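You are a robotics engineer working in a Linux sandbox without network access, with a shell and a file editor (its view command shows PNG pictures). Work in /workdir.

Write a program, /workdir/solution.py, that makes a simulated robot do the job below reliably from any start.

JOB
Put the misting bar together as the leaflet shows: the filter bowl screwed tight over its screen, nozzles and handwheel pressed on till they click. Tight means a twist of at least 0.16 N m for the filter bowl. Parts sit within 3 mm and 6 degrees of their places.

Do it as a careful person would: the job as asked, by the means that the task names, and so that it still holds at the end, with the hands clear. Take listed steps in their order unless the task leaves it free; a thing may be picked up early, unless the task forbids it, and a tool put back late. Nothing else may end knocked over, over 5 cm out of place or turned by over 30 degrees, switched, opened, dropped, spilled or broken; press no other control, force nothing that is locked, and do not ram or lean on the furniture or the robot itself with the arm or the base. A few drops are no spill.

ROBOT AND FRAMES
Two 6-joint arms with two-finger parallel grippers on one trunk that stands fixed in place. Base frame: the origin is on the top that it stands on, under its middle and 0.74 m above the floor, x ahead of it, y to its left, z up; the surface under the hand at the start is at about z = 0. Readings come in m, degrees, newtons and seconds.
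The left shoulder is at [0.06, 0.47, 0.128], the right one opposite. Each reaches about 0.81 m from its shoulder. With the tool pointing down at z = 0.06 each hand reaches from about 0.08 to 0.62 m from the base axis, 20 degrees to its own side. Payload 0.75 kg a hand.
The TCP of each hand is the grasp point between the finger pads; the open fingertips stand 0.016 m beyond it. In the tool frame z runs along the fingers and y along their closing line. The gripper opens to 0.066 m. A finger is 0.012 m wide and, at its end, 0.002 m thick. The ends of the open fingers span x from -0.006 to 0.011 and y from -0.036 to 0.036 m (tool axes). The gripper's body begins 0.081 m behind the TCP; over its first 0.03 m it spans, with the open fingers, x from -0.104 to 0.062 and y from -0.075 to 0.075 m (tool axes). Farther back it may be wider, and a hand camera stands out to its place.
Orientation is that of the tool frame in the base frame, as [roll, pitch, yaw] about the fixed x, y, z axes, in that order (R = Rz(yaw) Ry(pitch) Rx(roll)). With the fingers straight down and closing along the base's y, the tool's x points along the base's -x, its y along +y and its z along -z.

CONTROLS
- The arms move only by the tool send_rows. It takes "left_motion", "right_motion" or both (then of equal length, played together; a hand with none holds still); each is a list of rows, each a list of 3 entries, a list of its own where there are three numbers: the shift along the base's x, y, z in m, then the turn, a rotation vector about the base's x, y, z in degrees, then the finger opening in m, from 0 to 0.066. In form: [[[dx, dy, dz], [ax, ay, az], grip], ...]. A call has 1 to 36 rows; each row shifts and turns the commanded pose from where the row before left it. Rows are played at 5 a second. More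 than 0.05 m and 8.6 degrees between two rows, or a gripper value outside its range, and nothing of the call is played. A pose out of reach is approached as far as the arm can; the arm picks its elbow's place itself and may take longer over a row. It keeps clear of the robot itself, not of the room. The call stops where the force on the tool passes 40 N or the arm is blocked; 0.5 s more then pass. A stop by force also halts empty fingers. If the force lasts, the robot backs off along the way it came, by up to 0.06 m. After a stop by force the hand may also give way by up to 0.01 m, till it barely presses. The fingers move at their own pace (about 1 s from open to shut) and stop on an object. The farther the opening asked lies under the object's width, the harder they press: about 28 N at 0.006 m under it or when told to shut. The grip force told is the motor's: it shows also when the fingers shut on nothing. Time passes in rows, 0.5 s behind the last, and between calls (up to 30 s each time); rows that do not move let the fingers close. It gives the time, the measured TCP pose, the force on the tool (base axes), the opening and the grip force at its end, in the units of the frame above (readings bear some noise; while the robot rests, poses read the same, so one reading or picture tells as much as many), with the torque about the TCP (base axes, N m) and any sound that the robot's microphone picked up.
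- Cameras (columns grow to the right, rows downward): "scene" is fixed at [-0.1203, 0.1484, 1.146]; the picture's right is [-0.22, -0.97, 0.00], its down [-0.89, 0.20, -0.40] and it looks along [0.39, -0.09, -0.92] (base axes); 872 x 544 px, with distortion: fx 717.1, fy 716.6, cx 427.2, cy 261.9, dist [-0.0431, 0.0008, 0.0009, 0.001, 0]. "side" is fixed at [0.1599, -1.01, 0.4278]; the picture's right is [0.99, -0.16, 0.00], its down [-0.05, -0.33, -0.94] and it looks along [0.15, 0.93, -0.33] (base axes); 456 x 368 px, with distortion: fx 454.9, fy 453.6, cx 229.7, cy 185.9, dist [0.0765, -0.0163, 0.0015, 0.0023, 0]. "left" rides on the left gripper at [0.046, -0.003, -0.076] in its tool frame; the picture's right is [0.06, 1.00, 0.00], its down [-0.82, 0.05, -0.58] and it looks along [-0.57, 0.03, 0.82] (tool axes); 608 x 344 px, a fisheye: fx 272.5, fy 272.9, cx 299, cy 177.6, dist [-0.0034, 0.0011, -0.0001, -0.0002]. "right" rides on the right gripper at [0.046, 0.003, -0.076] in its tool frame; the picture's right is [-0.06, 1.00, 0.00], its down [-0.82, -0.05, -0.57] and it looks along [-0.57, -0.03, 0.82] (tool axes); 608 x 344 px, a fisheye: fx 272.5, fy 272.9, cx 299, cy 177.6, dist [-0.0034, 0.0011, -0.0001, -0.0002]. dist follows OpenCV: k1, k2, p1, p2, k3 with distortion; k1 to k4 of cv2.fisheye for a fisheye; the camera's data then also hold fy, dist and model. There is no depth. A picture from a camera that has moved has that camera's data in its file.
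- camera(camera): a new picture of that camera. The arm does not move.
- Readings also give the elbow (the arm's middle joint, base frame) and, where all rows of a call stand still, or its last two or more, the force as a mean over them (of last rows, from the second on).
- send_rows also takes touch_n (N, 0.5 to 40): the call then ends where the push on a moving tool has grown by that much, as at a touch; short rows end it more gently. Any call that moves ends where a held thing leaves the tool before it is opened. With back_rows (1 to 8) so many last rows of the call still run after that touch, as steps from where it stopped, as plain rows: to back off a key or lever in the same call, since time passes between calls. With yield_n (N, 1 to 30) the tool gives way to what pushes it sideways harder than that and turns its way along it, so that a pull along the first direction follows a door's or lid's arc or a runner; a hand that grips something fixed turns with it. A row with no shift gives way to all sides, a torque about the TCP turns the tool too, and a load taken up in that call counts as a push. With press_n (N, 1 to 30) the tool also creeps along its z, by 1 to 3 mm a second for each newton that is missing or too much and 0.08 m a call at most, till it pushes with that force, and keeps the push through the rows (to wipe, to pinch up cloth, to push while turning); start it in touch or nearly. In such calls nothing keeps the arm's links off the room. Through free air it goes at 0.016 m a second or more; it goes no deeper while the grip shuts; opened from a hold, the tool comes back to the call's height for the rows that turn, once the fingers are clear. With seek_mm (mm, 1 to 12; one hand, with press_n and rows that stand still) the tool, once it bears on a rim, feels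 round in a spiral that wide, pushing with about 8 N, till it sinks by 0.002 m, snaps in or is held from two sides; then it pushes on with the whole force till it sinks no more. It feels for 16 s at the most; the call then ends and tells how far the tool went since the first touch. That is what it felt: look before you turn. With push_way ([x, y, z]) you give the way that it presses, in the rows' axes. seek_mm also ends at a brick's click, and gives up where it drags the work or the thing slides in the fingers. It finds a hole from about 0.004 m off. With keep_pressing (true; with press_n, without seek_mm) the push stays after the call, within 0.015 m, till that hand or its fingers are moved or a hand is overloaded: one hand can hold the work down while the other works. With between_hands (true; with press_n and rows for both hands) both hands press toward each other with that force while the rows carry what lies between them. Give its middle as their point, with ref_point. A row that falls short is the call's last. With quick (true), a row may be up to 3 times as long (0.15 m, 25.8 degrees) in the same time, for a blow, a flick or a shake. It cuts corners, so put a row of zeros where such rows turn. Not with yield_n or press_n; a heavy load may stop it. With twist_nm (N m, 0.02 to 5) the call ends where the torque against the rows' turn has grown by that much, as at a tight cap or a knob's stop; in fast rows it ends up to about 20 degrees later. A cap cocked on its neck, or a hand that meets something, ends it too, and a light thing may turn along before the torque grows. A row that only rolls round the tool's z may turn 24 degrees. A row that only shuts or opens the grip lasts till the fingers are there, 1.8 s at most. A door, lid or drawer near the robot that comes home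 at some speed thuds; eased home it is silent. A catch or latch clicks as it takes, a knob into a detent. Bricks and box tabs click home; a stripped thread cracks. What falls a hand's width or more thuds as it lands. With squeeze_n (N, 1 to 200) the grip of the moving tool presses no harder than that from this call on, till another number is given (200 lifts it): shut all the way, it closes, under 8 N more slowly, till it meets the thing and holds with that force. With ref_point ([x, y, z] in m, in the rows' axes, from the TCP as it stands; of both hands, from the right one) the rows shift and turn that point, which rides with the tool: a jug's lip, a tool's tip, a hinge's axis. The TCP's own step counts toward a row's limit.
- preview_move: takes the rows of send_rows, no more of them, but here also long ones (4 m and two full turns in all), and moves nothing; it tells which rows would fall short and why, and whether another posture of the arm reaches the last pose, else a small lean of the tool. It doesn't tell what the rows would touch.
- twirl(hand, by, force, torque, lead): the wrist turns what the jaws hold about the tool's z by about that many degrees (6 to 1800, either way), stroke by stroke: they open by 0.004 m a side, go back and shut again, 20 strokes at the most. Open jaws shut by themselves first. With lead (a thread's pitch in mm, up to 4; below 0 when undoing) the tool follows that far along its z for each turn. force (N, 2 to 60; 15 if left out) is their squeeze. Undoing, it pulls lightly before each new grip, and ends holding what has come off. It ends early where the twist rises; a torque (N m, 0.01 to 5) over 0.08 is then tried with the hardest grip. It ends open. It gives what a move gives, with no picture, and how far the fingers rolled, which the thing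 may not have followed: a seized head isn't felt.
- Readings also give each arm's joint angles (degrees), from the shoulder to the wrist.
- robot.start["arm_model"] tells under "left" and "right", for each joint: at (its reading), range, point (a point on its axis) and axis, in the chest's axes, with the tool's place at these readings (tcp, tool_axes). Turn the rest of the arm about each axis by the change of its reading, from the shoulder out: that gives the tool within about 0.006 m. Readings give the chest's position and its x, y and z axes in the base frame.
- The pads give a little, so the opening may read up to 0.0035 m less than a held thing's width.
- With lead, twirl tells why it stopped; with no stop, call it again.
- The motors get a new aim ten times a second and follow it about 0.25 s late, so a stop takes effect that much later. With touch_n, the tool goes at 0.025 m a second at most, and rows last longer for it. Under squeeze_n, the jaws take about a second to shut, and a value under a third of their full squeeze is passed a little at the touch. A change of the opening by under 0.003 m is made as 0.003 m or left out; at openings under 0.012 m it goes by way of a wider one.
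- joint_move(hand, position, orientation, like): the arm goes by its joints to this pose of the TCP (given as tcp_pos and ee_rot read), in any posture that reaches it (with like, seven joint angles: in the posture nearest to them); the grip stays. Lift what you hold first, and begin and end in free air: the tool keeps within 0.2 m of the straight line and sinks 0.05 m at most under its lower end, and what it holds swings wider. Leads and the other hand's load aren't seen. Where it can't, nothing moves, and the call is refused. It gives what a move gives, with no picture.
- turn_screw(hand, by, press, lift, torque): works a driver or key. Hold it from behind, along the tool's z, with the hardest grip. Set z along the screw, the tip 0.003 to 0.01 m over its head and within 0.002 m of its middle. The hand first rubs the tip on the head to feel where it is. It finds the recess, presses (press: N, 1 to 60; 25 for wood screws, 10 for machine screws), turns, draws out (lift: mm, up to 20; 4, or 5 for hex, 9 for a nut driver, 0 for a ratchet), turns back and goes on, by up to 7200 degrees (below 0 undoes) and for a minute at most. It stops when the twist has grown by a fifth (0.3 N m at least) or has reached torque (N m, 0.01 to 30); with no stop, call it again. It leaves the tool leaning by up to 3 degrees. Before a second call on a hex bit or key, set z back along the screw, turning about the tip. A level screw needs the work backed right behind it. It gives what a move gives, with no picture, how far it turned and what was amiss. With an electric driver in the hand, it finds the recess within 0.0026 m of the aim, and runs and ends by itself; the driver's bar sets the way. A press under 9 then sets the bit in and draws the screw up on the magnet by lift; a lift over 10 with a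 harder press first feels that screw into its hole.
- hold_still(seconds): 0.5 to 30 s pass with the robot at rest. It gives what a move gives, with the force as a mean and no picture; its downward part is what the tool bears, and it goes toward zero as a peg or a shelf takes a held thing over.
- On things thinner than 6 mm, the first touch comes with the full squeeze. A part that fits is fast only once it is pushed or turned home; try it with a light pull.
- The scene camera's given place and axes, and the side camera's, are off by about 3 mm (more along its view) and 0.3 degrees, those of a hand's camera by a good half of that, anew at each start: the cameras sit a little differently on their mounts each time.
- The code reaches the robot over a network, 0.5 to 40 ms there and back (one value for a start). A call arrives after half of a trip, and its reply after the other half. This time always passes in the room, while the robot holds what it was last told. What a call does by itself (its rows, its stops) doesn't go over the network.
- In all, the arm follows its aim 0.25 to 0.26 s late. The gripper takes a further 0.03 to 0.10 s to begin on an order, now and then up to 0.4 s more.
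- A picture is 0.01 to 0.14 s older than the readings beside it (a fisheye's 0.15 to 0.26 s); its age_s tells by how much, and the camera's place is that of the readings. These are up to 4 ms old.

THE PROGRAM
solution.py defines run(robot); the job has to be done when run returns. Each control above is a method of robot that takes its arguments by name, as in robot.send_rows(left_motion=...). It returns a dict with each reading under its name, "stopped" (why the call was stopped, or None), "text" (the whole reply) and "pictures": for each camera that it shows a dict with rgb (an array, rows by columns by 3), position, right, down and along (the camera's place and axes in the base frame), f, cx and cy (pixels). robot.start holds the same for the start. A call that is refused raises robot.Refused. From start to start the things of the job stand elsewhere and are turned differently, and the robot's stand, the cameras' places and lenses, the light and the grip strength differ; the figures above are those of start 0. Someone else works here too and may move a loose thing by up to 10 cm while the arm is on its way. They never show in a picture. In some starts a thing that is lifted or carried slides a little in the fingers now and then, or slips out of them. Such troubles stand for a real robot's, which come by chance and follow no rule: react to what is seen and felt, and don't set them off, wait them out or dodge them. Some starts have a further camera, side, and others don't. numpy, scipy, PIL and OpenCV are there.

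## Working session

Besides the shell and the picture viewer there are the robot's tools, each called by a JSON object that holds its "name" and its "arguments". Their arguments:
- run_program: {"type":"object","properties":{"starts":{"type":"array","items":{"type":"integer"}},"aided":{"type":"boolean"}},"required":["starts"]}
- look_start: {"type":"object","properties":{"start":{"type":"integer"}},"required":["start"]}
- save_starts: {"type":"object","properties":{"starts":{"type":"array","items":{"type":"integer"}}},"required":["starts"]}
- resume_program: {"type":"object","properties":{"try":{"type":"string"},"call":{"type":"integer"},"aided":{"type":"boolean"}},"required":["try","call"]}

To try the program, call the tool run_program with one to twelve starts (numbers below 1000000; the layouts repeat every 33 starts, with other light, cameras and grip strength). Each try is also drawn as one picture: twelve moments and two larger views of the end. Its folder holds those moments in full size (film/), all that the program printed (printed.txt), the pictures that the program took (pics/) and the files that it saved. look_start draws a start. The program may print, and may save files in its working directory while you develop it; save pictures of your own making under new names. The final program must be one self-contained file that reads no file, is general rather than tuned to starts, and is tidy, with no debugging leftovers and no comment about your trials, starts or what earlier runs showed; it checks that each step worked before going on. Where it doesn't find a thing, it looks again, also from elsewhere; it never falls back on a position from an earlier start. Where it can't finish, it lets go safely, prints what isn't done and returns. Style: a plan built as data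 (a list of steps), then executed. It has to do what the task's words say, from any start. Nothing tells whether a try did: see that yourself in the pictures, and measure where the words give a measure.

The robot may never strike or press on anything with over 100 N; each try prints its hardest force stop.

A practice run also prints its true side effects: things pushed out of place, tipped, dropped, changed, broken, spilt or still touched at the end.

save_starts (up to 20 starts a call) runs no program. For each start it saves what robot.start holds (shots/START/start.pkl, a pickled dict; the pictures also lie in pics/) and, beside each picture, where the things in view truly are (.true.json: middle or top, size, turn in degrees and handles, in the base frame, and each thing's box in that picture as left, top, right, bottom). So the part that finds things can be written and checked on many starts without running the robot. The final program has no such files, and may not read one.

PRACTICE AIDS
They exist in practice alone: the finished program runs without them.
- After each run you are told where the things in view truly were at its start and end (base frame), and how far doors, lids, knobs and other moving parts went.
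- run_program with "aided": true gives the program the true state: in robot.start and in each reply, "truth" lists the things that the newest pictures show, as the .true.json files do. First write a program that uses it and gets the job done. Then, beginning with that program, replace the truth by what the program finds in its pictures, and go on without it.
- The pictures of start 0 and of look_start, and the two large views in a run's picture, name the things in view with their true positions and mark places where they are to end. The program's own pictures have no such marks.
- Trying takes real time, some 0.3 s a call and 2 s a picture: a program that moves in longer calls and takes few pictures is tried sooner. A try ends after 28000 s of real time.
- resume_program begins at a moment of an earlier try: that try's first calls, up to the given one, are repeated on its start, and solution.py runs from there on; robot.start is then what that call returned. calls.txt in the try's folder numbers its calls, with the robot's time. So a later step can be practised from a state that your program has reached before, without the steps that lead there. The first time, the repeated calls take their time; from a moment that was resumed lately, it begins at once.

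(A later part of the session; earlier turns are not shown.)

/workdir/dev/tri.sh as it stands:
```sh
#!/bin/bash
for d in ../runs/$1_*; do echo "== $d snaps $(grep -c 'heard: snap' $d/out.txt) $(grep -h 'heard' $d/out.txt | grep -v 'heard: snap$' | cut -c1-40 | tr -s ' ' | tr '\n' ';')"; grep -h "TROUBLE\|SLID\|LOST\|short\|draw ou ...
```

{"name": "run_program", "arguments": {"starts": [34,67,70,98,52]}}

```text
start 34: the program ran to its end; ended at 1178 s after 581 calls; force stops 0; side effects: none; picture: runs/029_start34/film.png
truly, at the start (base frame, m): misting pipe middle [0.279, -0.005, 0.04], turned -92.0 degrees; black riser middle [0.385, -0.237, 0.053], turned -90.0 degrees; black riser middle [0.385, -0.289, 0.053], turned -90.0 degrees; black riser middle [0.385, -0.341, 0.053], turned -90.0 degrees; black riser middle [0.385, -0.393, 0.053], turned -90.0 degrees; filter screen middle [0.36, 0.265, 0.037], turned -84.0 degrees; orange mist nozzle middle [0.453, -0.25, 0.013], turned -18.0 degrees; orange mist nozzle middle [0.243, -0.268, 0.018], turned -122.0 degrees; orange mist nozzle middle [0.404, -0.146, 0.01], turned 111.0 degrees; orange mist nozzle middle [0.213, -0.417, 0.01], turned -156.0 degrees; filter bowl middle [0.35, 0.36, 0.04], turned -174.0 degrees; red handwheel middle [0.238, 0.279, 0.022], turned -161.0 degrees; seed cloth middle [0.277, -0.5, 0.024], its own corners [[0.178, -0.481, 0.014], [0.252, -0.509, 0.001], [0.369, -0.518, 0.001], [0.269, -0.46, 0.038]], 14% lying open; parts board middle [0.34, -0.315, 0.012], turned -90.0 degrees; parts board middle [0.314, 0.326, 0.004], turned -84.0 degrees
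truly, at the end (base frame, m): misting pipe middle [0.279, -0.005, 0.04], turned -92.0 degrees; black riser middle [0.276, -0.101, 0.092], turned -92.0 degrees; black riser middle [0.275, -0.149, 0.092], turned -34.0 degrees; black riser middle [0.279, -0.053, 0.092], turned -110.0 degrees; black riser middle [0.279, -0.005, 0.092], turned -97.0 degrees; filter screen middle [0.282, 0.057, 0.086], turned -116.0 degrees; orange mist nozzle middle [0.279, -0.005, 0.142], turned 11.0 degrees; orange mist nozzle middle [0.275, -0.149, 0.142], turned -48.0 degrees; orange mist nozzle middle [0.276, -0.101, 0.142], turned -43.0 degrees; orange mist nozzle middle [0.279, -0.053, 0.142], turned -119.0 degrees; filter bowl middle [0.281, 0.057, 0.088], turned 154.0 degrees; red handwheel middle [0.283, 0.119, 0.08], turned -113.0 degrees; seed cloth middle [0.277, -0.5, 0.024], its own corners [[0.178, -0.481, 0.014], [0.252, -0.509, 0.001], [0.369, -0.518, 0.001], [0.269, -0.46, 0.038]], 14% lying open; parts board middle [0.314, 0.326, 0.004], turned -84.0 degrees; parts board middle [0.336, -0.316, 0.012], turned -90.0 degrees
The misting bar is put together.

start 67: the program ran to its end; ended at 1064 s after 531 calls; force stops 0; side effects: none; picture: runs/029_start67/film.png
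truly, at the start (base frame, m): misting pipe middle [0.279, -0.005, 0.04], turned -92.0 degrees; black riser middle [0.385, -0.237, 0.053], turned -90.0 degrees; black riser middle [0.385, -0.289, 0.053], turned -90.0 degrees; black riser middle [0.385, -0.341, 0.053], turned -90.0 degrees; black riser middle [0.385, -0.393, 0.053], turned -90.0 degrees; filter screen middle [0.36, 0.265, 0.037], turned -84.0 degrees; orange mist nozzle middle [0.452, -0.25, 0.013], turned -18.0 degrees; orange mist nozzle middle [0.243, -0.268, 0.018], turned -122.0 degrees; orange mist nozzle middle [0.404, -0.146, 0.01], turned 111.0 degrees; orange mist nozzle middle [0.212, -0.417, 0.01], turned -156.0 degrees; filter bowl middle [0.35, 0.359, 0.04], turned -174.0 degrees; red handwheel middle [0.238, 0.279, 0.022], turned -161.0 degrees; seed cloth middle [0.276, -0.501, 0.024], its own corners [[0.177, -0.481, 0.014], [0.251, -0.509, 0.001], [0.369, -0.518, 0.001], [0.269, -0.46, 0.038]], 14% lying open; parts board middle [0.34, -0.315, 0.012], turned -90.0 degrees; parts board middle [0.314, 0.325, 0.004], turned -84.0 degrees
truly, at the end (base frame, m): misting pipe middle [0.279, -0.005, 0.04], turned -92.0 degrees; black riser middle [0.276, -0.101, 0.092], turned -92.0 degrees; black riser middle [0.275, -0.149, 0.092], turned -32.0 degrees; black riser middle [0.278, -0.053, 0.092], turned -92.0 degrees; black riser middle [0.279, -0.005, 0.092], turned -111.0 degrees; filter screen middle [0.281, 0.057, 0.086], turned -115.0 degrees; orange mist nozzle middle [0.278, -0.052, 0.142], turned -113.0 degrees; orange mist nozzle middle [0.275, -0.149, 0.142], turned -52.0 degrees; orange mist nozzle middle [0.276, -0.101, 0.142], turned -28.0 degrees; orange mist nozzle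 middle [0.279, -0.004, 0.142], turned 108.0 degrees; filter bowl middle [0.281, 0.057, 0.088], turned 131.0 degrees; red handwheel middle [0.283, 0.119, 0.08], turned 168.0 degrees; seed cloth middle [0.276, -0.501, 0.024], its own corners [[0.177, -0.481, 0.014], [0.251, -0.509, 0.001], [0.369, -0.518, 0.001], [0.269, -0.46, 0.038]], 14% lying open; parts board middle [0.314, 0.325, 0.004], turned -84.0 degrees; parts board middle [0.337, -0.316, 0.012], turned -90.0 degrees
The misting bar is put together.

start 70: the program ran to its end; ended at 1066 s after 506 calls; force stops 0; side effects: none; picture: runs/029_start70/film.png
truly, at the start (base frame, m): misting pipe middle [0.24, 0.01, 0.04], turned -82.0 degrees; black riser middle [0.41, -0.242, 0.053], turned -91.0 degrees; black riser middle [0.408, -0.294, 0.053], turned -91.0 degrees; black riser middle [0.407, -0.346, 0.053], turned -91.0 degrees; black riser middle [0.406, -0.398, 0.053], turned -91.0 degrees; filter screen middle [0.343, 0.267, 0.037], turned -97.0 degrees; orange mist nozzle middle [0.13, -0.344, 0.01], turned -112.0 degrees; orange mist nozzle middle [0.462, -0.318, 0.018], turned -1.0 degrees; orange mist nozzle middle [0.342, -0.075, 0.01], turned 131.0 degrees; orange mist nozzle middle [0.37, -0.174, 0.01], turned 34.0 degrees; filter bowl middle [0.354, 0.361, 0.04], turned 173.0 degrees; red handwheel middle [0.388, 0.43, 0.022], turned 159.0 degrees; parts board middle [0.311, 0.336, 0.004], turned -97.0 degrees; parts board middle [0.363, -0.319, 0.012], turned -91.0 degrees; seed cloth middle [0.277, -0.5, 0.024], its own corners [[0.178, -0.481, 0.014], [0.252, -0.509, 0.001], [0.369, -0.518, 0.001], [0.269, -0.46, 0.038]], 14% lying open
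truly, at the end (base frame, m): misting pipe middle [0.24, 0.01, 0.04], turned -82.0 degrees; black riser middle [0.24, 0.01, 0.092], turned -94.0 degrees; black riser middle [0.254, -0.085, 0.092], turned -73.0 degrees; black riser middle [0.261, -0.133, 0.092], turned -13.0 degrees; black riser middle [0.247, -0.038, 0.092], turned -84.0 degrees; filter screen middle [0.231, 0.071, 0.085], turned -128.0 degrees; orange mist nozzle middle [0.24, 0.01, 0.142], turned -94.0 degrees; orange mist nozzle middle [0.247, -0.038, 0.142], turned -158.0 degrees; orange mist nozzle middle [0.261, -0.133, 0.142], turned 155.0 degrees; orange mist nozzle middle [0.254, -0.085, 0.142], turned -177.0 degrees; filter bowl middle [0.231, 0.071, 0.088], turned 71.0 degrees; red handwheel middle [0.222, 0.133, 0.08], turned 107.0 degrees; seed cloth middle [0.277, -0.5, 0.024], its own corners [[0.178, -0.481, 0.014], [0.252, -0.509, 0.001], [0.369, -0.518, 0.001], [0.269, -0.46, 0.038]], 14% lying open; parts board middle [0.361, -0.319, 0.012], turned -92.0 degrees; parts board middle [0.311, 0.336, 0.004], turned -97.0 degrees
The misting bar is put together.

start 98: the program ran to its end; ended at 1019 s after 513 calls; force stops 0; side effects: none; picture: runs/029_start98/film.png
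truly, at the start (base frame, m): misting pipe middle [0.253, -0.007, 0.04], turned -90.0 degrees; black riser middle [0.385, -0.237, 0.053], turned -90.0 degrees; black riser middle [0.385, -0.289, 0.053], turned -90.0 degrees; black riser middle [0.385, -0.341, 0.053], turned -90.0 degrees; black riser middle [0.385, -0.393, 0.053], turned -90.0 degrees; filter screen middle [0.365, 0.273, 0.037], turned -88.0 degrees; orange mist nozzle middle [0.285, -0.298, 0.018], turned 19.0 degrees; orange mist nozzle middle [0.248, -0.443, 0.015], turned -120.0 degrees; orange mist nozzle middle [0.525, -0.257, 0.01], turned -31.0 degrees; orange mist nozzle middle [0.134, -0.337, 0.01], turned -109.0 degrees; filter bowl middle [0.362, 0.368, 0.04], turned -178.0 degrees; red handwheel middle [0.344, 0.175, 0.014], turned -114.0 degrees; seed cloth middle [0.277, -0.5, 0.024], its own corners [[0.178, -0.481, 0.014], [0.252, -0.509, 0.001], [0.369, -0.518, 0.001], [0.269, -0.46, 0.038]], 14% lying open; parts board middle [0.34, -0.315, 0.012], turned -90.0 degrees; parts board middle [0.323, 0.336, 0.004], turned -88.0 degrees
truly, at the end (base frame, m): misting pipe middle [0.253, -0.007, 0.04], turned -90.0 degrees; black riser middle [0.254, -0.151, 0.092], turned -39.0 degrees; black riser middle [0.254, -0.103, 0.092], turned -91.0 degrees; black riser middle [0.253, -0.055, 0.092], turned -90.0 degrees; black riser middle [0.253, -0.006, 0.092], turned -110.0 degrees; filter screen middle [0.252, 0.055, 0.085], turned -126.0 degrees; orange mist nozzle middle [0.254, -0.151, 0.142], turned -41.0 degrees; orange mist nozzle middle [0.254, -0.103, 0.142], turned -99.0 degrees; orange mist nozzle middle [0.253, -0.005, 0.142], turned -33.0 degrees; orange mist nozzle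 middle [0.253, -0.055, 0.142], turned -54.0 degrees; filter bowl middle [0.253, 0.055, 0.088], turned 119.0 degrees; red handwheel middle [0.252, 0.117, 0.08], turned -163.0 degrees; seed cloth middle [0.277, -0.5, 0.024], its own corners [[0.178, -0.481, 0.014], [0.252, -0.509, 0.001], [0.369, -0.518, 0.001], [0.269, -0.46, 0.038]], 14% lying open; parts board middle [0.323, 0.336, 0.004], turned -88.0 degrees; parts board middle [0.338, -0.315, 0.012], turned -90.0 degrees
The misting bar is put together.

start 52: the program ran to its end; ended at 1140 s after 549 calls; force stops 0; side effects: none; picture: runs/029_start52/film.png
truly, at the start (base frame, m): misting pipe middle [0.291, 0.016, 0.04], turned -101.0 degrees; black riser middle [0.435, -0.237, 0.053], turned -90.0 degrees; black riser middle [0.435, -0.289, 0.053], turned -90.0 degrees; black riser middle [0.435, -0.341, 0.053], turned -90.0 degrees; black riser middle [0.435, -0.393, 0.053], turned -90.0 degrees; filter screen middle [0.418, 0.271, 0.037], turned -90.0 degrees; orange mist nozzle middle [0.555, -0.353, 0.01], turned -78.0 degrees; orange mist nozzle middle [0.495, -0.234, 0.012], turned 43.0 degrees; orange mist nozzle middle [0.433, -0.075, 0.01], turned 89.0 degrees; orange mist nozzle middle [0.519, -0.344, 0.01], turned -131.0 degrees; filter bowl middle [0.418, 0.366, 0.04], turned -180.0 degrees; red handwheel middle [0.37, 0.496, 0.014], turned -102.0 degrees; parts board middle [0.378, 0.336, 0.004], turned -90.0 degrees; parts board middle [0.39, -0.315, 0.012], turned -90.0 degrees; seed cloth middle [0.327, -0.5, 0.024], its own corners [[0.228, -0.481, 0.014], [0.302, -0.509, 0.001], [0.419, -0.518, 0.001], [0.319, -0.46, 0.038]], 14% lying open
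truly, at the end (base frame, m): misting pipe middle [0.291, 0.016, 0.04], turned -101.0 degrees; black riser middle [0.273, -0.078, 0.092], turned -102.0 degrees; black riser middle [0.263, -0.125, 0.092], turned -42.0 degrees; black riser middle [0.282, -0.03, 0.092], turned -102.0 degrees; black riser middle [0.291, 0.017, 0.092], turned -111.0 degrees; filter screen middle [0.303, 0.077, 0.085], turned -131.0 degrees; orange mist nozzle middle [0.292, 0.016, 0.142], turned -28.0 degrees; orange mist nozzle middle [0.273, -0.078, 0.142], turned -156.0 degrees; orange mist nozzle middle [0.263, -0.125, 0.142], turned -53.0 degrees; orange mist nozzle middle [0.282, -0.031, 0.142], turned 90.0 degrees; filter bowl middle [0.303, 0.078, 0.088], turned -8.0 degrees; red handwheel middle [0.315, 0.138, 0.08], turned -30.0 degrees; seed cloth middle [0.327, -0.5, 0.024], its own corners [[0.228, -0.481, 0.014], [0.302, -0.509, 0.001], [0.419, -0.518, 0.001], [0.319, -0.46, 0.038]], 14% lying open; parts board middle [0.378, 0.336, 0.004], turned -90.0 degrees; parts board middle [0.388, -0.316, 0.012], turned -90.0 degrees
The misting bar is put together.
```

```bash
cd /workdir/dev && ./tri.sh 029; grep -h END ../runs/029_*/out.txt; python3 final.py; cp /workdir/solution.py old/final_a.py
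```

```text
== ../runs/029_start34 snaps 5 
 114 FORCE draw out
 114   draw out left [-0.06 -0.04 -0.01] [ 0.  0. -1.]
 146 TROUBLE the handwheel lay where it could not be grasped 
 699 FORCE draw out
 699   draw out right [ 0.04 -0.06  0.  ] [-0.09  0.49 -0.87]
 729 TROUBLE the nozzle lay where it could not be grasped 
 781     held 234 0.44 0.65 [-5.84  2.48 -5.54] SLID #81
 838 TROUBLE nozzle 1 does not go onto its seat 
 932 FORCE draw out
 932   draw out right [-0.03  0.06  0.  ] [-0.38 -0.32 -0.87]
 953 TROUBLE the nozzle lay where it could not be grasped 
== ../runs/029_start52 snaps 5 
 100 FORCE draw out
 100   draw out left [-0.03  0.02  0.  ] [ 0.  0. -1.]
 124 TROUBLE the handwheel lay where it could not be grasped 
 222     held 502 0.52 0.7 [-4.34 -0.06 -0.83] SLID #24
 364 TROUBLE the filter bowl is not where it was 
 819 FORCE draw out
 819   draw out right [-0.02  0.03  0.  ] [ 0.  0. -1.]
 838 TROUBLE the nozzle lay where it could not be grasped 
 982 FORCE draw out
 982   draw out right [-0.   -0.04  0.  ] [ 0.  0. -1.]
1002 TROUBLE the nozzle lay where it could not be grasped 
== ../runs/029_start67 snaps 5 
  94 FORCE draw out
  94   draw out left [-0.06 -0.04 -0.01] [ 0.  0. -1.]
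 127 TROUBLE the handwheel lay where it could not be grasped 
 712 FORCE draw out
 712   draw out right [-0.03  0.06  0.  ] [-0.38 -0.32 -0.87]
 733 TROUBLE the nozzle lay where it could not be grasped 
 819     held 353 0.21 0.79 [0.82 0.65 1.61] SLID #84
 847 FORCE draw out
 847   draw out right [ 0.04 -0.06  0.  ] [-0.09  0.49 -0.87]
 874 TROUBLE the nozzle lay where it could not be grasped 
== ../runs/029_start70 snaps 5 
  93 FORCE draw out
  93   draw out left [ 0.    0.07 -0.01] [ 0.  0. -1.]
 120 TROUBLE the handwheel lay where it could not be grasped 
 707 FORCE draw out
 707   draw out right [0.04 0.06 0.  ] [-0.09 -0.49 -0.87]
 731 TROUBLE the nozzle lay where it could not be grasped 
 868 FORCE draw out
 868   draw out right [0.   0.04 0.  ] [ 0.  0. -1.]
 889 TROUBLE the nozzle lay where it could not be grasped 
 973 TROUBLE the nozzle is not where it was 
== ../runs/029_start98 snaps 5 
  95 FORCE draw out
  95   draw out left [ 0.02 -0.03  0.  ] [ 0.  0. -1.]
 124 TROUBLE the handwheel lay where it could not be grasped 
 662 FORCE draw out
 662   draw out right [ 0.04 -0.06  0.  ] [-0.25  0.43 -0.87]
 689 TROUBLE the nozzle lay where it could not be grasped 
 825 FORCE draw out
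 825   draw out right [0.   0.07 0.  ] [ 0.  0. -1.]
 847 TROUBLE the nozzle lay where it could not be grasped 
1178 END real 1518 s
1139 END real 1439 s
1064 END real 1351 s
1066 END real 1344 s
1018 END real 1335 s
undefined []
unused ['run']
unused attrs set()
in edges unused ['eye']
twice [] lines 2349
```

```bash
cd /workdir && sed -n 1,520p solution.py
```

```text
"""Puts the misting bar together: handwheel, filter screen, filter bowl, four risers and four nozzles.

The parts are found by their colours and fitted by their edges to models of their shapes. Views of the pipe tell the
arms' zero errors. PLAN, at the end, lists the steps; each checks its result and is tried again if that is wanting.
Poses are 4 x 4 matrices; lengths are in metres unless they are said to be in mm.
"""
from collections import namedtuple

import cv2
import numpy as np
from scipy.linalg import block_diag
from scipy.sparse.csgraph import dijkstra
from scipy.spatial import ConvexHull
from scipy.spatial.transform import Rotation

# ---- Geometry, cameras and solids ----

MM = 0.001
UP = np.array([0.0, 0.0, 1.0])


def unit(v):
    v = np.asarray(v, float)
    return v / np.maximum(np.linalg.norm(v, axis=-1, keepdims=True), 1e-12)


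def turn(w):
    return Rotation.from_rotvec(w).as_matrix()


def rotvec(R):
    return Rotation.from_matrix(R).as_rotvec()


def pose(R=np.eye(3), p=(0, 0, 0)):
    T = np.eye(4)
    T[:3, :3], T[:3, 3] = R, p
    return T


def inv(T):
    return pose(T[:3, :3].T, -T[:3, :3].T @ T[:3, 3])


def apply(T, X):
    return np.asarray(X, float) @ T[:3, :3].T + T[:3, 3]


def nudge(v):
    """The pose that turns by v[:3] and shifts by v[3:]."""
    return pose(turn(v[:3]), v[3:])


def gap(A, B):
    """The six numbers v with A @ nudge(v) = B."""
    D = inv(A) @ B
    return np.r_[rotvec(D[:3, :3]), D[:3, 3]]


class View:
    """A picture with its lens; points are given in the camera's frame."""

    def __init__(self, pic):
        self.rgb = np.ascontiguousarray(pic["rgb"])
        self.h, self.w = self.rgb.shape[:2]
        self.f = np.array([pic["f"], pic.get("fy", pic["f"])])
        self.c = np.array([pic["cx"], pic["cy"]])
        self.dist = np.r_[pic.get("dist", ()), np.zeros(5)]
        self.fisheye = pic.get("model") == "fisheye"
        axes = np.stack([pic["right"], pic["down"], pic["along"]], 1)
        self.given = pose(Rotation.from_matrix(axes).as_matrix(), pic["position"])
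        self.img = self.rgb.astype(np.float32)

    def project(self, X):
        d = self.dist
        x, y, z = X[..., 0], X[..., 1], X[..., 2]
        if self.fisheye:
            r = np.hypot(x, y) + 1e-12
            t = np.arctan2(r, z)
            q = t * t
            s = t * (1 + q * (d[0] + q * (d[1] + q * (d[2] + q * d[3])))) / r
            u, v = x * s, y * s
        else:
            z = np.maximum(z, 1e-3)
            x, y = x / z, y / z
            q = np.minimum(x * x + y * y, 2.0)
            s = 1 + q * (d[0] + q * (d[1] + q * d[4]))
            u = x * s + 2 * d[2] * x * y + d[3] * (q + 2 * x * x)
            v = y * s + d[2] * (q + 2 * y * y) + 2 * d[3] * x * y
        return np.stack([u, v], -1) * self.f + self.c

    def rays(self, uv):
        want = np.asarray(uv, float)
        aim = (want - self.c) / self.f
        for _ in range(4):
            if self.fisheye:
                t = np.linalg.norm(aim, axis=-1, keepdims=True) + 1e-12
                D = np.concatenate([aim * np.sin(t) / t, np.cos(t)], -1)
            else:
                D = unit(np.concatenate([aim, np.ones_like(aim[..., :1])], -1))
            aim = aim + (want - self.project(D)) / self.f
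        return D


def sample(img, uv):
    """Bilinear look-up of an image at pixel places of any shape."""
    flat = uv.reshape(-1, 2).astype(np.float32)
    n = len(flat)
    grid = np.zeros((n // 1024 + 1, 1024, 2), np.float32)
    grid.reshape(-1, 2)[:n] = flat
    out = cv2.remap(img, grid, None, cv2.INTER_LINEAR, borderMode=cv2.BORDER_CONSTANT)
    return out.reshape((-1,) + img.shape[2:])[:n].reshape(uv.shape[:-1] + img.shape[2:])


class Lathe:
    """A solid of revolution about its frame's z. The profile, (radius, height, colour of the next stretch) in mm,
    runs up the outside from the foot."""

    def __init__(self, profile, frame=np.eye(4), creases=None):
        self.r = np.array([p[0] for p in profile]) * MM
        self.z = np.array([p[1] for p in profile]) * MM
        self.colour = np.array([p[2] for p in profile[:-1]])
        self.frame = frame
        along = unit(np.stack([np.diff(self.r), np.diff(self.z)], 1))
        self.normal = np.stack([along[:, 1], -along[:, 0]], 1)
        self.creases = [i for i in range(len(self.r)) if self.r[i] > 0] if creases is None else creases

    def hit(self, eye, D):
        """Distance, colour and normal where rays from the eye first meet the solid."""
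        R = self.frame[:3, :3]
        e, d = (eye - self.frame[:3, 3]) @ R, D @ R
        dist, colour, normal = np.full(len(D), np.inf), np.zeros(len(D), int), np.zeros((len(D), 3))
        mid = np.array([0, 0, (self.z.min() + self.z.max()) / 2]) - e
        near = np.flatnonzero(mid @ mid - (d @ mid) ** 2 < self.r.max() ** 2 + np.ptp(self.z) ** 2 / 4)
        if not len(near):
            return dist, colour, normal
        d = d[near]
        dz = np.diff(self.z)
        dz = np.where(np.abs(dz) < 1e-5, 1e-5, dz)
        k = np.diff(self.r) / dz
        m = self.r[:-1] + k * (e[2] - self.z[:-1])
        a = (d[:, :2] ** 2).sum(1)[:, None] - (k * d[:, 2:]) ** 2
        b = (d[:, :2] @ e[:2])[:, None] - m * k * d[:, 2:]
        root = b * b - a * (e[:2] @ e[:2] - m * m)
        a = np.where(np.abs(a) < 1e-14, 1e-14, a)
        t = (-b[..., None] + np.sqrt(np.maximum(root, 0))[..., None] * [-1, 1]) / a[..., None]
        part = (e[2] + t * d[:, 2, None, None] - self.z[:-1, None]) / dz[:, None]
        t = np.where((root[..., None] > 0) & (part >= 0) & (part <= 1) & (t > 0), t, np.inf).min(2)
        seg = t.argmin(1)
        dist[near], colour[near] = t.min(1), self.colour[seg]
        radial = unit(e[:2] + d[:, :2] * np.minimum(dist[near], 9)[:, None])
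        normal[near] = np.c_[radial * self.normal[seg, :1], self.normal[seg, 1]] @ R.T
        return dist, colour, normal

    def edges(self, eye, step):
        """Points and tangents along the creases and the outline seen from the eye."""
        e = apply(inv(self.frame), eye)
        base, far = np.arctan2(e[1], e[0]), np.hypot(e[0], e[1]) + 1e-9
        P, T = [], []
        for i in self.creases:
            n = max(8, int(2 * np.pi * round(self.r[i], 3) / step))
            a = base + (np.arange(n) + 0.5) * 2 * np.pi / n
            P.append(np.stack([self.r[i] * np.cos(a), self.r[i] * np.sin(a), np.full(n, self.z[i])], 1))
            T.append(np.stack([-np.sin(a), np.cos(a), np.zeros(n)], 1))
        for i, (nr, nz) in enumerate(self.normal):
            cos = (self.r[i] - nz / nr * (e[2] - self.z[i])) / far if nr > 0.2 else 2
            if abs(cos) < 1:
                n = max(1, int(np.hypot(self.r[i + 1] - self.r[i], self.z[i + 1] - self.z[i]) / step))
                for a in base + np.arccos(cos) * np.array([-1, 1]):
                    ends = np.stack([self.r[i:i + 2] * np.cos(a), self.r[i:i + 2] * np.sin(a), self.z[i:i + 2]], 1)
                    P.append(ends[0] + (np.arange(n)[:, None] + 0.5) / n * (ends[1] - ends[0]))
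                    T.append(np.tile(unit(ends[1] - ends[0]), (n, 1)))
        if not P:
            return np.zeros((0, 3)), np.zeros((0, 3))
        return apply(self.frame, np.vstack(P)), np.vstack(T) @ self.frame[:3, :3].T


class Hull:
    """A convex solid round some corners (mm); lines names the pairs of corners that count as edges."""

    def __init__(self, corners, colour, lines=(), frame=np.eye(4)):
        self.corners, self.colour, self.lines = apply(frame, np.array(corners) * MM), colour, lines
        self.planes = ConvexHull(self.corners).equations

    def hit(self, eye, D):
        rate = D @ self.planes[:, :3].T
        t = -(self.planes[:, :3] @ eye + self.planes[:, 3]) / np.where(np.abs(rate) < 1e-12, 1e-12, rate)
        entries = np.where(rate < -1e-12, t, -np.inf)
        enter, leave = entries.max(1), np.where(rate < -1e-12, np.inf, t).min(1)
        dist = np.where((enter < leave) & (enter > 0), enter, np.inf)
        return dist, np.full(len(D), self.colour), self.planes[entries.argmax(1), :3]

    def edges(self, eye, step):
        P, T = [np.zeros((0, 3))], [np.zeros((0, 3))]
        for a, b in (self.corners[list(line)] for line in self.lines):
            n = max(1, int(np.linalg.norm(b - a) / step / 1.5))
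            P.append(a + (np.arange(n)[:, None] + 0.5) / n * (b - a))
            T.append(np.tile(unit(b - a), (n, 1)))
        return np.vstack(P), np.vstack(T)


def block(lo, hi, colour, rim=False, frame=np.eye(4)):
    """A box between two corners (mm); with rim, the rim of its top counts as edges."""
    ring = [(lo[0], lo[1]), (hi[0], lo[1]), (hi[0], hi[1]), (lo[0], hi[1])]
    lines = [(0, 1), (1, 2), (2, 3), (3, 0)] if rim else []
    return Hull([(x, y, z) for z in (hi[2], lo[2]) for x, y in ring], colour, lines, frame)


class Moved:
    """A solid as it is met by rays in another frame, in which its own lies at T."""

    def __init__(self, solid, T):
        self.solid, self.T = solid, T

    def hit(self, eye, D):
        dist, colour, normal = self.solid.hit(apply(inv(self.T), eye), D @ self.T[:3, :3])
        return dist, colour, normal @ self.T[:3, :3].T


def cast(solids, eye, D):
    """Distance, colour, normal and solid's number at the first hit of each ray."""
    dist, colour = np.full(len(D), np.inf), np.zeros(len(D), int)
    normal, which = np.zeros((len(D), 3)), np.full(len(D), -1)
    for i, solid in enumerate(solids):
        t, c, n = solid.hit(eye, D)
        k = t < dist
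        dist[k], colour[k], normal[k], which[k] = t[k], c[k], n[k], i
    return dist, colour, normal, which


# ---- Fitting solids to a picture's edges ----

NONE, WHITE, BLACK, BRASS, GREY, RED, ORANGE, BLUE, CLEAR, WOOD, HOLE, MESH = range(12)
PALETTE = np.array([[150, 146, 140], [235, 235, 235], [62, 62, 62], [230, 185, 50], [170, 170, 170], [230, 55, 50],
                    [240, 130, 50], [65, 125, 230], [160, 170, 185], [175, 143, 112], [120, 120, 120],
                    [150, 140, 130]], float)
VIVID = (BRASS, RED, ORANGE, BLUE)


def features(rgb):
    """Log brightness, red over green and green over blue."""
    total = (rgb[..., 0] + rgb[..., 1] + rgb[..., 2]) / 3 + 10
    return np.stack([np.log(total), (rgb[..., 0] - rgb[..., 1]) / total, (rgb[..., 1] - rgb[..., 2]) / total], -1)


def prepare(view, grey=(1, 1, 1)):
    view.img = view.img / np.float32(grey)
    view.feat = features(cv2.GaussianBlur(view.img, (0, 0), 0.6))
    view.free = np.zeros((view.h, view.w), np.float32)
    view.free[3:-3, 3:-3] = 1
    if view.fisheye:
        v, u = np.mgrid[:view.h, :view.w]
        view.free[np.hypot(u - view.c[0], v - view.c[1]) > 0.485 * view.w] = 0
    view.slopes = {}
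    view.level, view.white = np.percentile(view.feat[..., 0], (60, 98))
    return view


def slopes(view, blur):
    if blur not in view.slopes:
        soft = cv2.GaussianBlur(view.feat, (0, 0), blur) * (blur * 2.5 / 8)
        view.slopes[blur] = [cv2.Sobel(soft, -1, *d) * view.free[..., None] for d in ((1, 0), (0, 1))]
    return view.slopes[blur]


class Outline:
    """The visible edges of some solids at the pose T (in the camera's frame), with the change of colour across each."""

    def __init__(self, view, solids, T, up=UP, others=(), pitch=4.0, step=None):
        R, eye = T[:3, :3], inv(T)[:3, 3]
        step = step or max(1.2 * MM, pitch * np.linalg.norm(eye) / view.f[0])
        P, D = map(np.vstack, zip(*[s.edges(eye, step) for s in solids]))
        index = np.flatnonzero(sample(view.free, view.project(apply(T, P))) > 0.9)
        P, D = P[index], D[index]
        scene = list(solids) + list(others)
        seen = cast(scene, eye, unit(P - eye))[0] > np.linalg.norm(P - eye, axis=1) - MM
        P, D, index = P[seen], D[seen], index[seen]
        uv = view.project(apply(T, P))
        normal = unit(view.project(apply(T, P + D * 1e-4)) - uv)[:, ::-1] * [1, -1]
        sides = np.concatenate([uv - normal, uv + normal])
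        _, colour, facing, _ = cast(scene, eye, view.rays(sides) @ R)
        shade = np.where(colour == NONE, 1, 0.68 + 0.32 * np.maximum(facing @ up, 0))
        before, after = np.split(features(PALETTE[colour] * shade[:, None]), 2)
        colours = colour.reshape(2, -1)
        change = after - before
        vivid = np.isin(colours, VIVID).any(0)
        change[vivid & (colours[0] != colours[1]) & (colours != BLACK).all(0), 0] *= 0.2
        change[vivid & (colours[0] == colours[1])] *= 0.7
        size = np.linalg.norm(change, axis=1)
        keep = size > 0.15
        self.view, self.P, self.normal, self.index = view, P[keep], normal[keep], index[keep]
        self.change, self.size, self.colours = unit(change[keep]), size[keep], colours[:, keep]

    def pixels(self, T):
        """Where the edges lie in the picture, and how that changes with T @ nudge(v)."""
        X = apply(T, self.P)
        uv = self.view.project(X)
        shift = np.stack([self.view.project(X + a * 1e-5) - uv for a in T[:3, :3].T], -1) / 1e-5
        return uv, np.concatenate([np.cross(self.P[:, None], shift), shift], -1)

    def support(self, uv, blur):
        """Mean agreement with the picture for each of many placings uv of the edges."""
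        gx, gy = slopes(self.view, blur)
        a = (self.change * self.normal[:, :1]).astype(np.float32)
        b = (self.change * self.normal[:, 1:]).astype(np.float32)
        step = np.einsum("hnc,nc->hn", sample(gx, uv), a) + np.einsum("hnc,nc->hn", sample(gy, uv), b)
        return np.tanh(step / (0.6 * self.size).astype(np.float32)) @ np.sqrt(self.size) / np.sqrt(self.size).sum()

    def measure(self, uv, reach):
        """How far along its normal each edge truly lies, and how plainly it shows there."""
        s = np.arange(-reach - 2, reach + 2.01, 0.5)
        line = uv[:, None] + s[:, None] * self.normal[:, None]
        side = self.normal[:, None, ::-1] * [1, -1]
        feat = sample(self.view.feat, line - side) + sample(self.view.feat, line + side)
        raw = sample(self.view.img, line - side) + sample(self.view.img, line) + sample(self.view.img, line + side)
        plain = np.tanh(np.einsum("nsc,nc->ns", feat[:, 6:] - feat[:, :-6], self.change) / self.size[:, None])
        sharp = np.linalg.norm(raw[:, 5:-1] + raw[:, 4:-2] - raw[:, 2:-4] - raw[:, 1:-5], axis=2)
        peak = (sharp[:, 1:-1] >= sharp[:, :-2]) & (sharp[:, 1:-1] > sharp[:, 2:])
        plain = plain[:, 1:-1] * peak * (sample(self.view.free, line[:, 4:-4]) > 0.9)
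        best = (plain * np.exp(-0.5 * (s[4:-4] / reach) ** 2)).argmax(1)
        n = np.arange(len(uv))
        a, b, c = (sharp[n, best + k] for k in range(3))
        fine = np.clip(0.25 * (a - c) / np.minimum(a - 2 * b + c, -1e-6), -0.25, 0.25)
        return s[4:-4][best] + fine, np.clip(plain[n, best] * 1.6 - 0.2, 0, 1)


class Fit:
    """A pose fitted to a picture: T, what the picture tells of it (info, pull) and the share of edges that agree."""

    def __init__(self, T, info=np.zeros((6, 6)), pull=np.zeros(6), score=0.0, count=0):
        self.T, self.info, self.pull, self.score, self.count = T, info, pull, score, count


def refine(view, solids, T, prior, cov, reaches=(5, 3, 2, 2), **how):
    stiff = np.linalg.inv(cov)
    for k, reach in enumerate(reaches):
        if k in (0, 2):
            edges = Outline(view, solids, T, **how)
            if len(edges.P) < 12:
                return Fit(T)
        uv, J = edges.pixels(T)
        off, plain = edges.measure(uv, reach)
        A = np.einsum("ni,nij->nj", edges.normal, J)
        trust = plain * np.minimum(edges.size * 2, 1) * min(1, 80 / len(off)) / 0.5 ** 2
        v = np.zeros(6)
        for width in (reach * 0.6, reach * 0.4, reach * 0.3):
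            w = trust / (1 + ((off - A @ v) / width) ** 2) ** 2
            info, pull = A.T @ (A * w[:, None]), A.T @ (w * off)
            v = np.linalg.solve(info + stiff, pull - stiff @ gap(prior, T))
        T = T @ nudge(v)
    agree = plain * np.exp(-0.5 * (off - A @ v) ** 2)
    return Fit(T, info, pull - info @ v, agree @ edges.size / edges.size.sum(), len(off))


def locate(view, solids, prior, cov, tries=3, draws=2500, **how):
    """The best fit of the solids near the prior pose, whose doubt is cov."""
    edges = Outline(view, solids, prior, pitch=6.0, **how)
    if len(edges.P) < 12:
        return Fit(prior)
    uv, J = edges.pixels(prior)
    J = J.reshape(-1, 6) @ np.linalg.cholesky(cov)
    spread = np.sqrt((J ** 2).sum() / len(uv))
    rng = np.random.default_rng(0)
    starts = [np.zeros(6)]
    if spread > 2.5:
        def rate(Z, blur):
            return edges.support(uv + (Z @ J.T).reshape(len(Z), -1, 2), blur) - 0.003 * (Z ** 2).sum(1)

        blurs = [b for b in (6, 3, 1.5) if b < spread * 0.7]
        Z = rng.standard_normal((draws, 6)) * 1.3
        order, starts = np.argsort(-rate(Z, blurs[0])), []
        moved = J.T @ J / len(uv)
        for z in Z[order[:300]]:
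            if len(starts) < tries and all((z - s) @ moved @ (z - s) > (2.5 * blurs[0]) ** 2 for s in starts):
                starts.append(z)
        for blur in np.repeat(blurs, 2):
            wobble = np.linalg.cholesky(np.linalg.inv(moved * 3 / blur ** 2 + np.eye(6) * 2))
            for i, z in enumerate(starts):
                Z = z + rng.standard_normal((150, 6)) @ wobble.T
                starts[i] = Z[np.argsort(-rate(Z, blur))[:6]].mean(0)
    fits = [refine(view, solids, prior @ nudge(np.linalg.cholesky(cov) @ z), prior, cov, **how) for z in starts]
    stiff = np.linalg.inv(cov)
    return max(fits, key=lambda f: f.score - 0.003 * gap(prior, f.T) @ stiff @ gap(prior, f.T))


def doubt_about(centre, angle, shift, axes=np.eye(3)):
    """Covariance of a pose that may be turned (degrees) about a point and shifted (m), along some axes; the point and
    the axes are given in its own frame."""
    G = block_diag(axes, axes)
    G[3:, :3] = np.cross(np.eye(3), centre) @ axes
    return G @ np.diag(np.r_[np.radians(angle) * np.ones(3), shift * np.ones(3)] ** 2) @ G.T


# ---- The fingers and the pipe ----

def at(x=0.0, y=0.0, z=0.0):
    return pose(p=np.array([x, y, z]) * MM)


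def about_z(angle):
    return pose(turn([0, 0, angle]))


def fingers(opening, frame=np.eye(4)):
    """The two fingers, each a wedge on a knuckle, in the tool's frame."""
    wedge = [(8, -0.1, 16.3), (-1.8, -0.1, 16.3), (8, 2, 16.3), (-1.8, 2, 16.3),
             (18.1, 24.2, -34.7), (18.1, 4.9, -34.7), (-20.1, 4.9, -34.7), (-20.1, 22.2, -34.7)]
    knuckle = [(x, y, z) for x, z in ((17, -35), (26, -42), (27, -49), (23, -57), (21, -79), (-31, -79), (-20, -35))
               for y in (3, 24)]
    return [Hull([(x, side * (y + opening / 2 / MM), z) for x, y, z in corners], BLACK, lines, frame)
            for side in (-1, 1) for corners, lines in ((wedge, [(0, 1), (2, 4), (1, 6)]), (knuckle, []))]


PAD = np.array([3, 0, 11]) * MM
STEM, HEAD, SOCKETS = -124.2, -62.2, (-0.5, 47.5, 95.5, 143.5)


def pipe_solids():
    """The pipe on its plate; x runs from the hose barb to the end cap."""
    along = pose(turn([0, np.pi / 2, 0]), [0, 0, 29.8 * MM])
    solids = [
        block([-167.7, -44.3, 0], [182.5, 44.3, 8.4], GREY, rim=True),
        Lathe([(0, -181.7, BRASS), (6.8, -181.7, BRASS), (6.8, -151.7, BRASS), (10.6, -151.7, BRASS),
               (10.6, -142.4, WHITE), (12.6, -142.4, WHITE), (12.6, 165.2, WHITE), (16, 165.2, WHITE),
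               (16, 179.3, WHITE), (0, 179.3, NONE)], along),
        Lathe([(15.8, 9.9, BRASS), (15.8, 49.8, BRASS), (8.85, 54.2, BRASS), (8.85, 66, BRASS), (3.7, 66, BRASS),
               (3.7, 73.7, BRASS), (2.1, 80, BRASS), (0, 80, NONE)], at(STEM)),
        Lathe([(22.7, 9.8, BLACK), (22.7, 55.5, BLACK), (17.2, 55.5, BLACK), (17.2, 67.3, BLACK), (13.2, 67.3, BLACK),
               (13.2, 54, BLACK), (0, 54, NONE)], at(HEAD), [0, 1, 3, 4])]
    for x in SOCKETS:
        solids.append(Lathe([(11, 29.8, WHITE), (11, 70.4, WHITE), (7.4, 70.4, WHITE), (5.9, 69.4, HOLE),
                             (5.9, 50, HOLE), (0, 50, NONE)], at(x), [1, 3]))
        solids.append(Lathe([(0, x - 16, WHITE), (15.4, x - 16, WHITE), (15.4, x + 16, WHITE), (0, x + 16, NONE)],
                            along))
    return solids + [block([x - 5.1, side * 10.7, 8.4], [x + 5.1, side * 16.5, 35.1], BLACK, rim=True)
                     for x in (24.3, 120.4) for side in (-1, 1)]


PIPE = pipe_solids()


# ---- Kinematics ----

def spin(axis, angle):
    return Rotation.from_rotvec(np.multiply.outer(angle, axis)).as_matrix()


def wrap(angle):
    return (angle + np.pi) % (2 * np.pi) - np.pi


class Chain:
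    """The kinematics of one arm; joint angles are in radians, one row a posture."""

    def __init__(self, start, name):
        model = start["arm_model"][name]
        point = np.array(model["point"])
        upper = point[3] - point[1]
        self.sense = np.sign(model["axis"][0][2])
        self.shoulder = point[1] + np.round(start["chest position"], 3)
        self.upper, self.fore = np.linalg.norm(upper), np.linalg.norm(point[5] - point[3])
        self.hand = np.linalg.norm(model["tcp"] - point[5])
        heading = self.sense * np.radians(model["at"][0])
        self.crook = np.arctan2(upper[:2] @ [np.cos(heading), np.sin(heading)], upper[2]) - np.radians(model["at"][1])
        self.limits = np.radians(np.delete(model["range"], 2, 0))

    def forward(self, Q):
        """The joints' points and axes, and the tool's poses."""
        Q = np.atleast_2d(Q)
        roll, pitch = UP * self.sense, np.array([0.0, 1, 0])
        links = [(roll, 0 * UP), (pitch, self.upper * np.array([np.sin(self.crook), 0, np.cos(self.crook)])),
                 (pitch, self.fore * UP), (roll, 0 * UP), (pitch, 0 * UP), (roll, self.hand * UP)]
        R, p = np.tile(np.eye(3), (len(Q), 1, 1)), np.tile(self.shoulder, (len(Q), 1))
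        points, axes = [], []
        for angle, (axis, link) in zip(Q.T, links):
            points.append(p)
            axes.append(R @ axis)
            R = R @ spin(axis, angle)
            p = p + R @ link
        T = np.tile(np.eye(4), (len(Q), 1, 1))
        T[:, :3, :3], T[:, :3, 3] = R, p
        return np.stack(points, 1), np.stack(axes, 1), T

    def tool(self, q):
        return self.forward(q)[2][0]

    def jacobian(self, q):
        """Turn and shift of the tool (base axes) for each joint."""
        points, axes, T = (x[0] for x in self.forward(q))
        return np.c_[axes, np.cross(axes, T[:3, 3] - points)].T

    def inverse(self, T):
        """Postures for these tool poses, elbow up and wrist bent down, and the least room any joint has left."""
        T = np.reshape(T, (-1, 4, 4))
        w = T[:, :3, 3] - self.hand * T[:, :3, 2] - self.shoulder
        heading, far = np.arctan2(w[:, 1], w[:, 0]), np.linalg.norm(w, axis=1)
        bend = np.arccos(np.clip((far ** 2 - self.upper ** 2 - self.fore ** 2) / (2 * self.upper * self.fore), -1, 1))
        lean = np.arccos(w[:, 2] / far) - np.arctan2(self.fore * np.sin(bend), self.upper + self.fore * np.cos(bend))
        W = (spin(UP, heading) @ spin([0, 1, 0], lean + bend)).transpose(0, 2, 1) @ T[:, :3, :3]
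        Q = np.stack([self.sense * heading, lean - self.crook, bend + self.crook,
                      self.sense * np.arctan2(W[:, 1, 2], W[:, 0, 2]), np.arccos(np.clip(W[:, 2, 2], -1, 1)),
                      self.sense * np.arctan2(W[:, 2, 1], -W[:, 2, 0])], 1)
        return Q, self.room(Q)

    def room(self, Q):
        """How far (radians) postures keep from the joints' ends, a straight elbow and a straight wrist."""
        lo = np.maximum(self.limits[:, 0], [-9, -9, self.crook + 0.12, -9, 0.15, -9])
        return np.minimum(Q - lo, self.limits[:, 1] - Q).min(-1)

    def weight(self, Q):
        """Roughly the torque of gravity on each joint (N m)."""
        points, axes, T = self.forward(Q)
        masses = [(1, 0.8, (points[:, 1] + points[:, 2]) / 2), (2, 0.55, 0.4 * points[:, 2] + 0.6 * points[:, 4]),
                  (5, 0.7, points[:, 4] + T[:, :3, :3] @ [-0.02, 0, 0.09])]
        return sum((np.arange(6) <= last) * (np.cross(centre[:, None] - points, -9.81 * mass * UP) * axes).sum(2)
                   for last, mass, centre in masses)

    def read(self, reply, name):
        """The posture that best fits all of a reply's readings."""
        q = np.radians(np.delete(reply[name + "_joint angles"], 2))
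```

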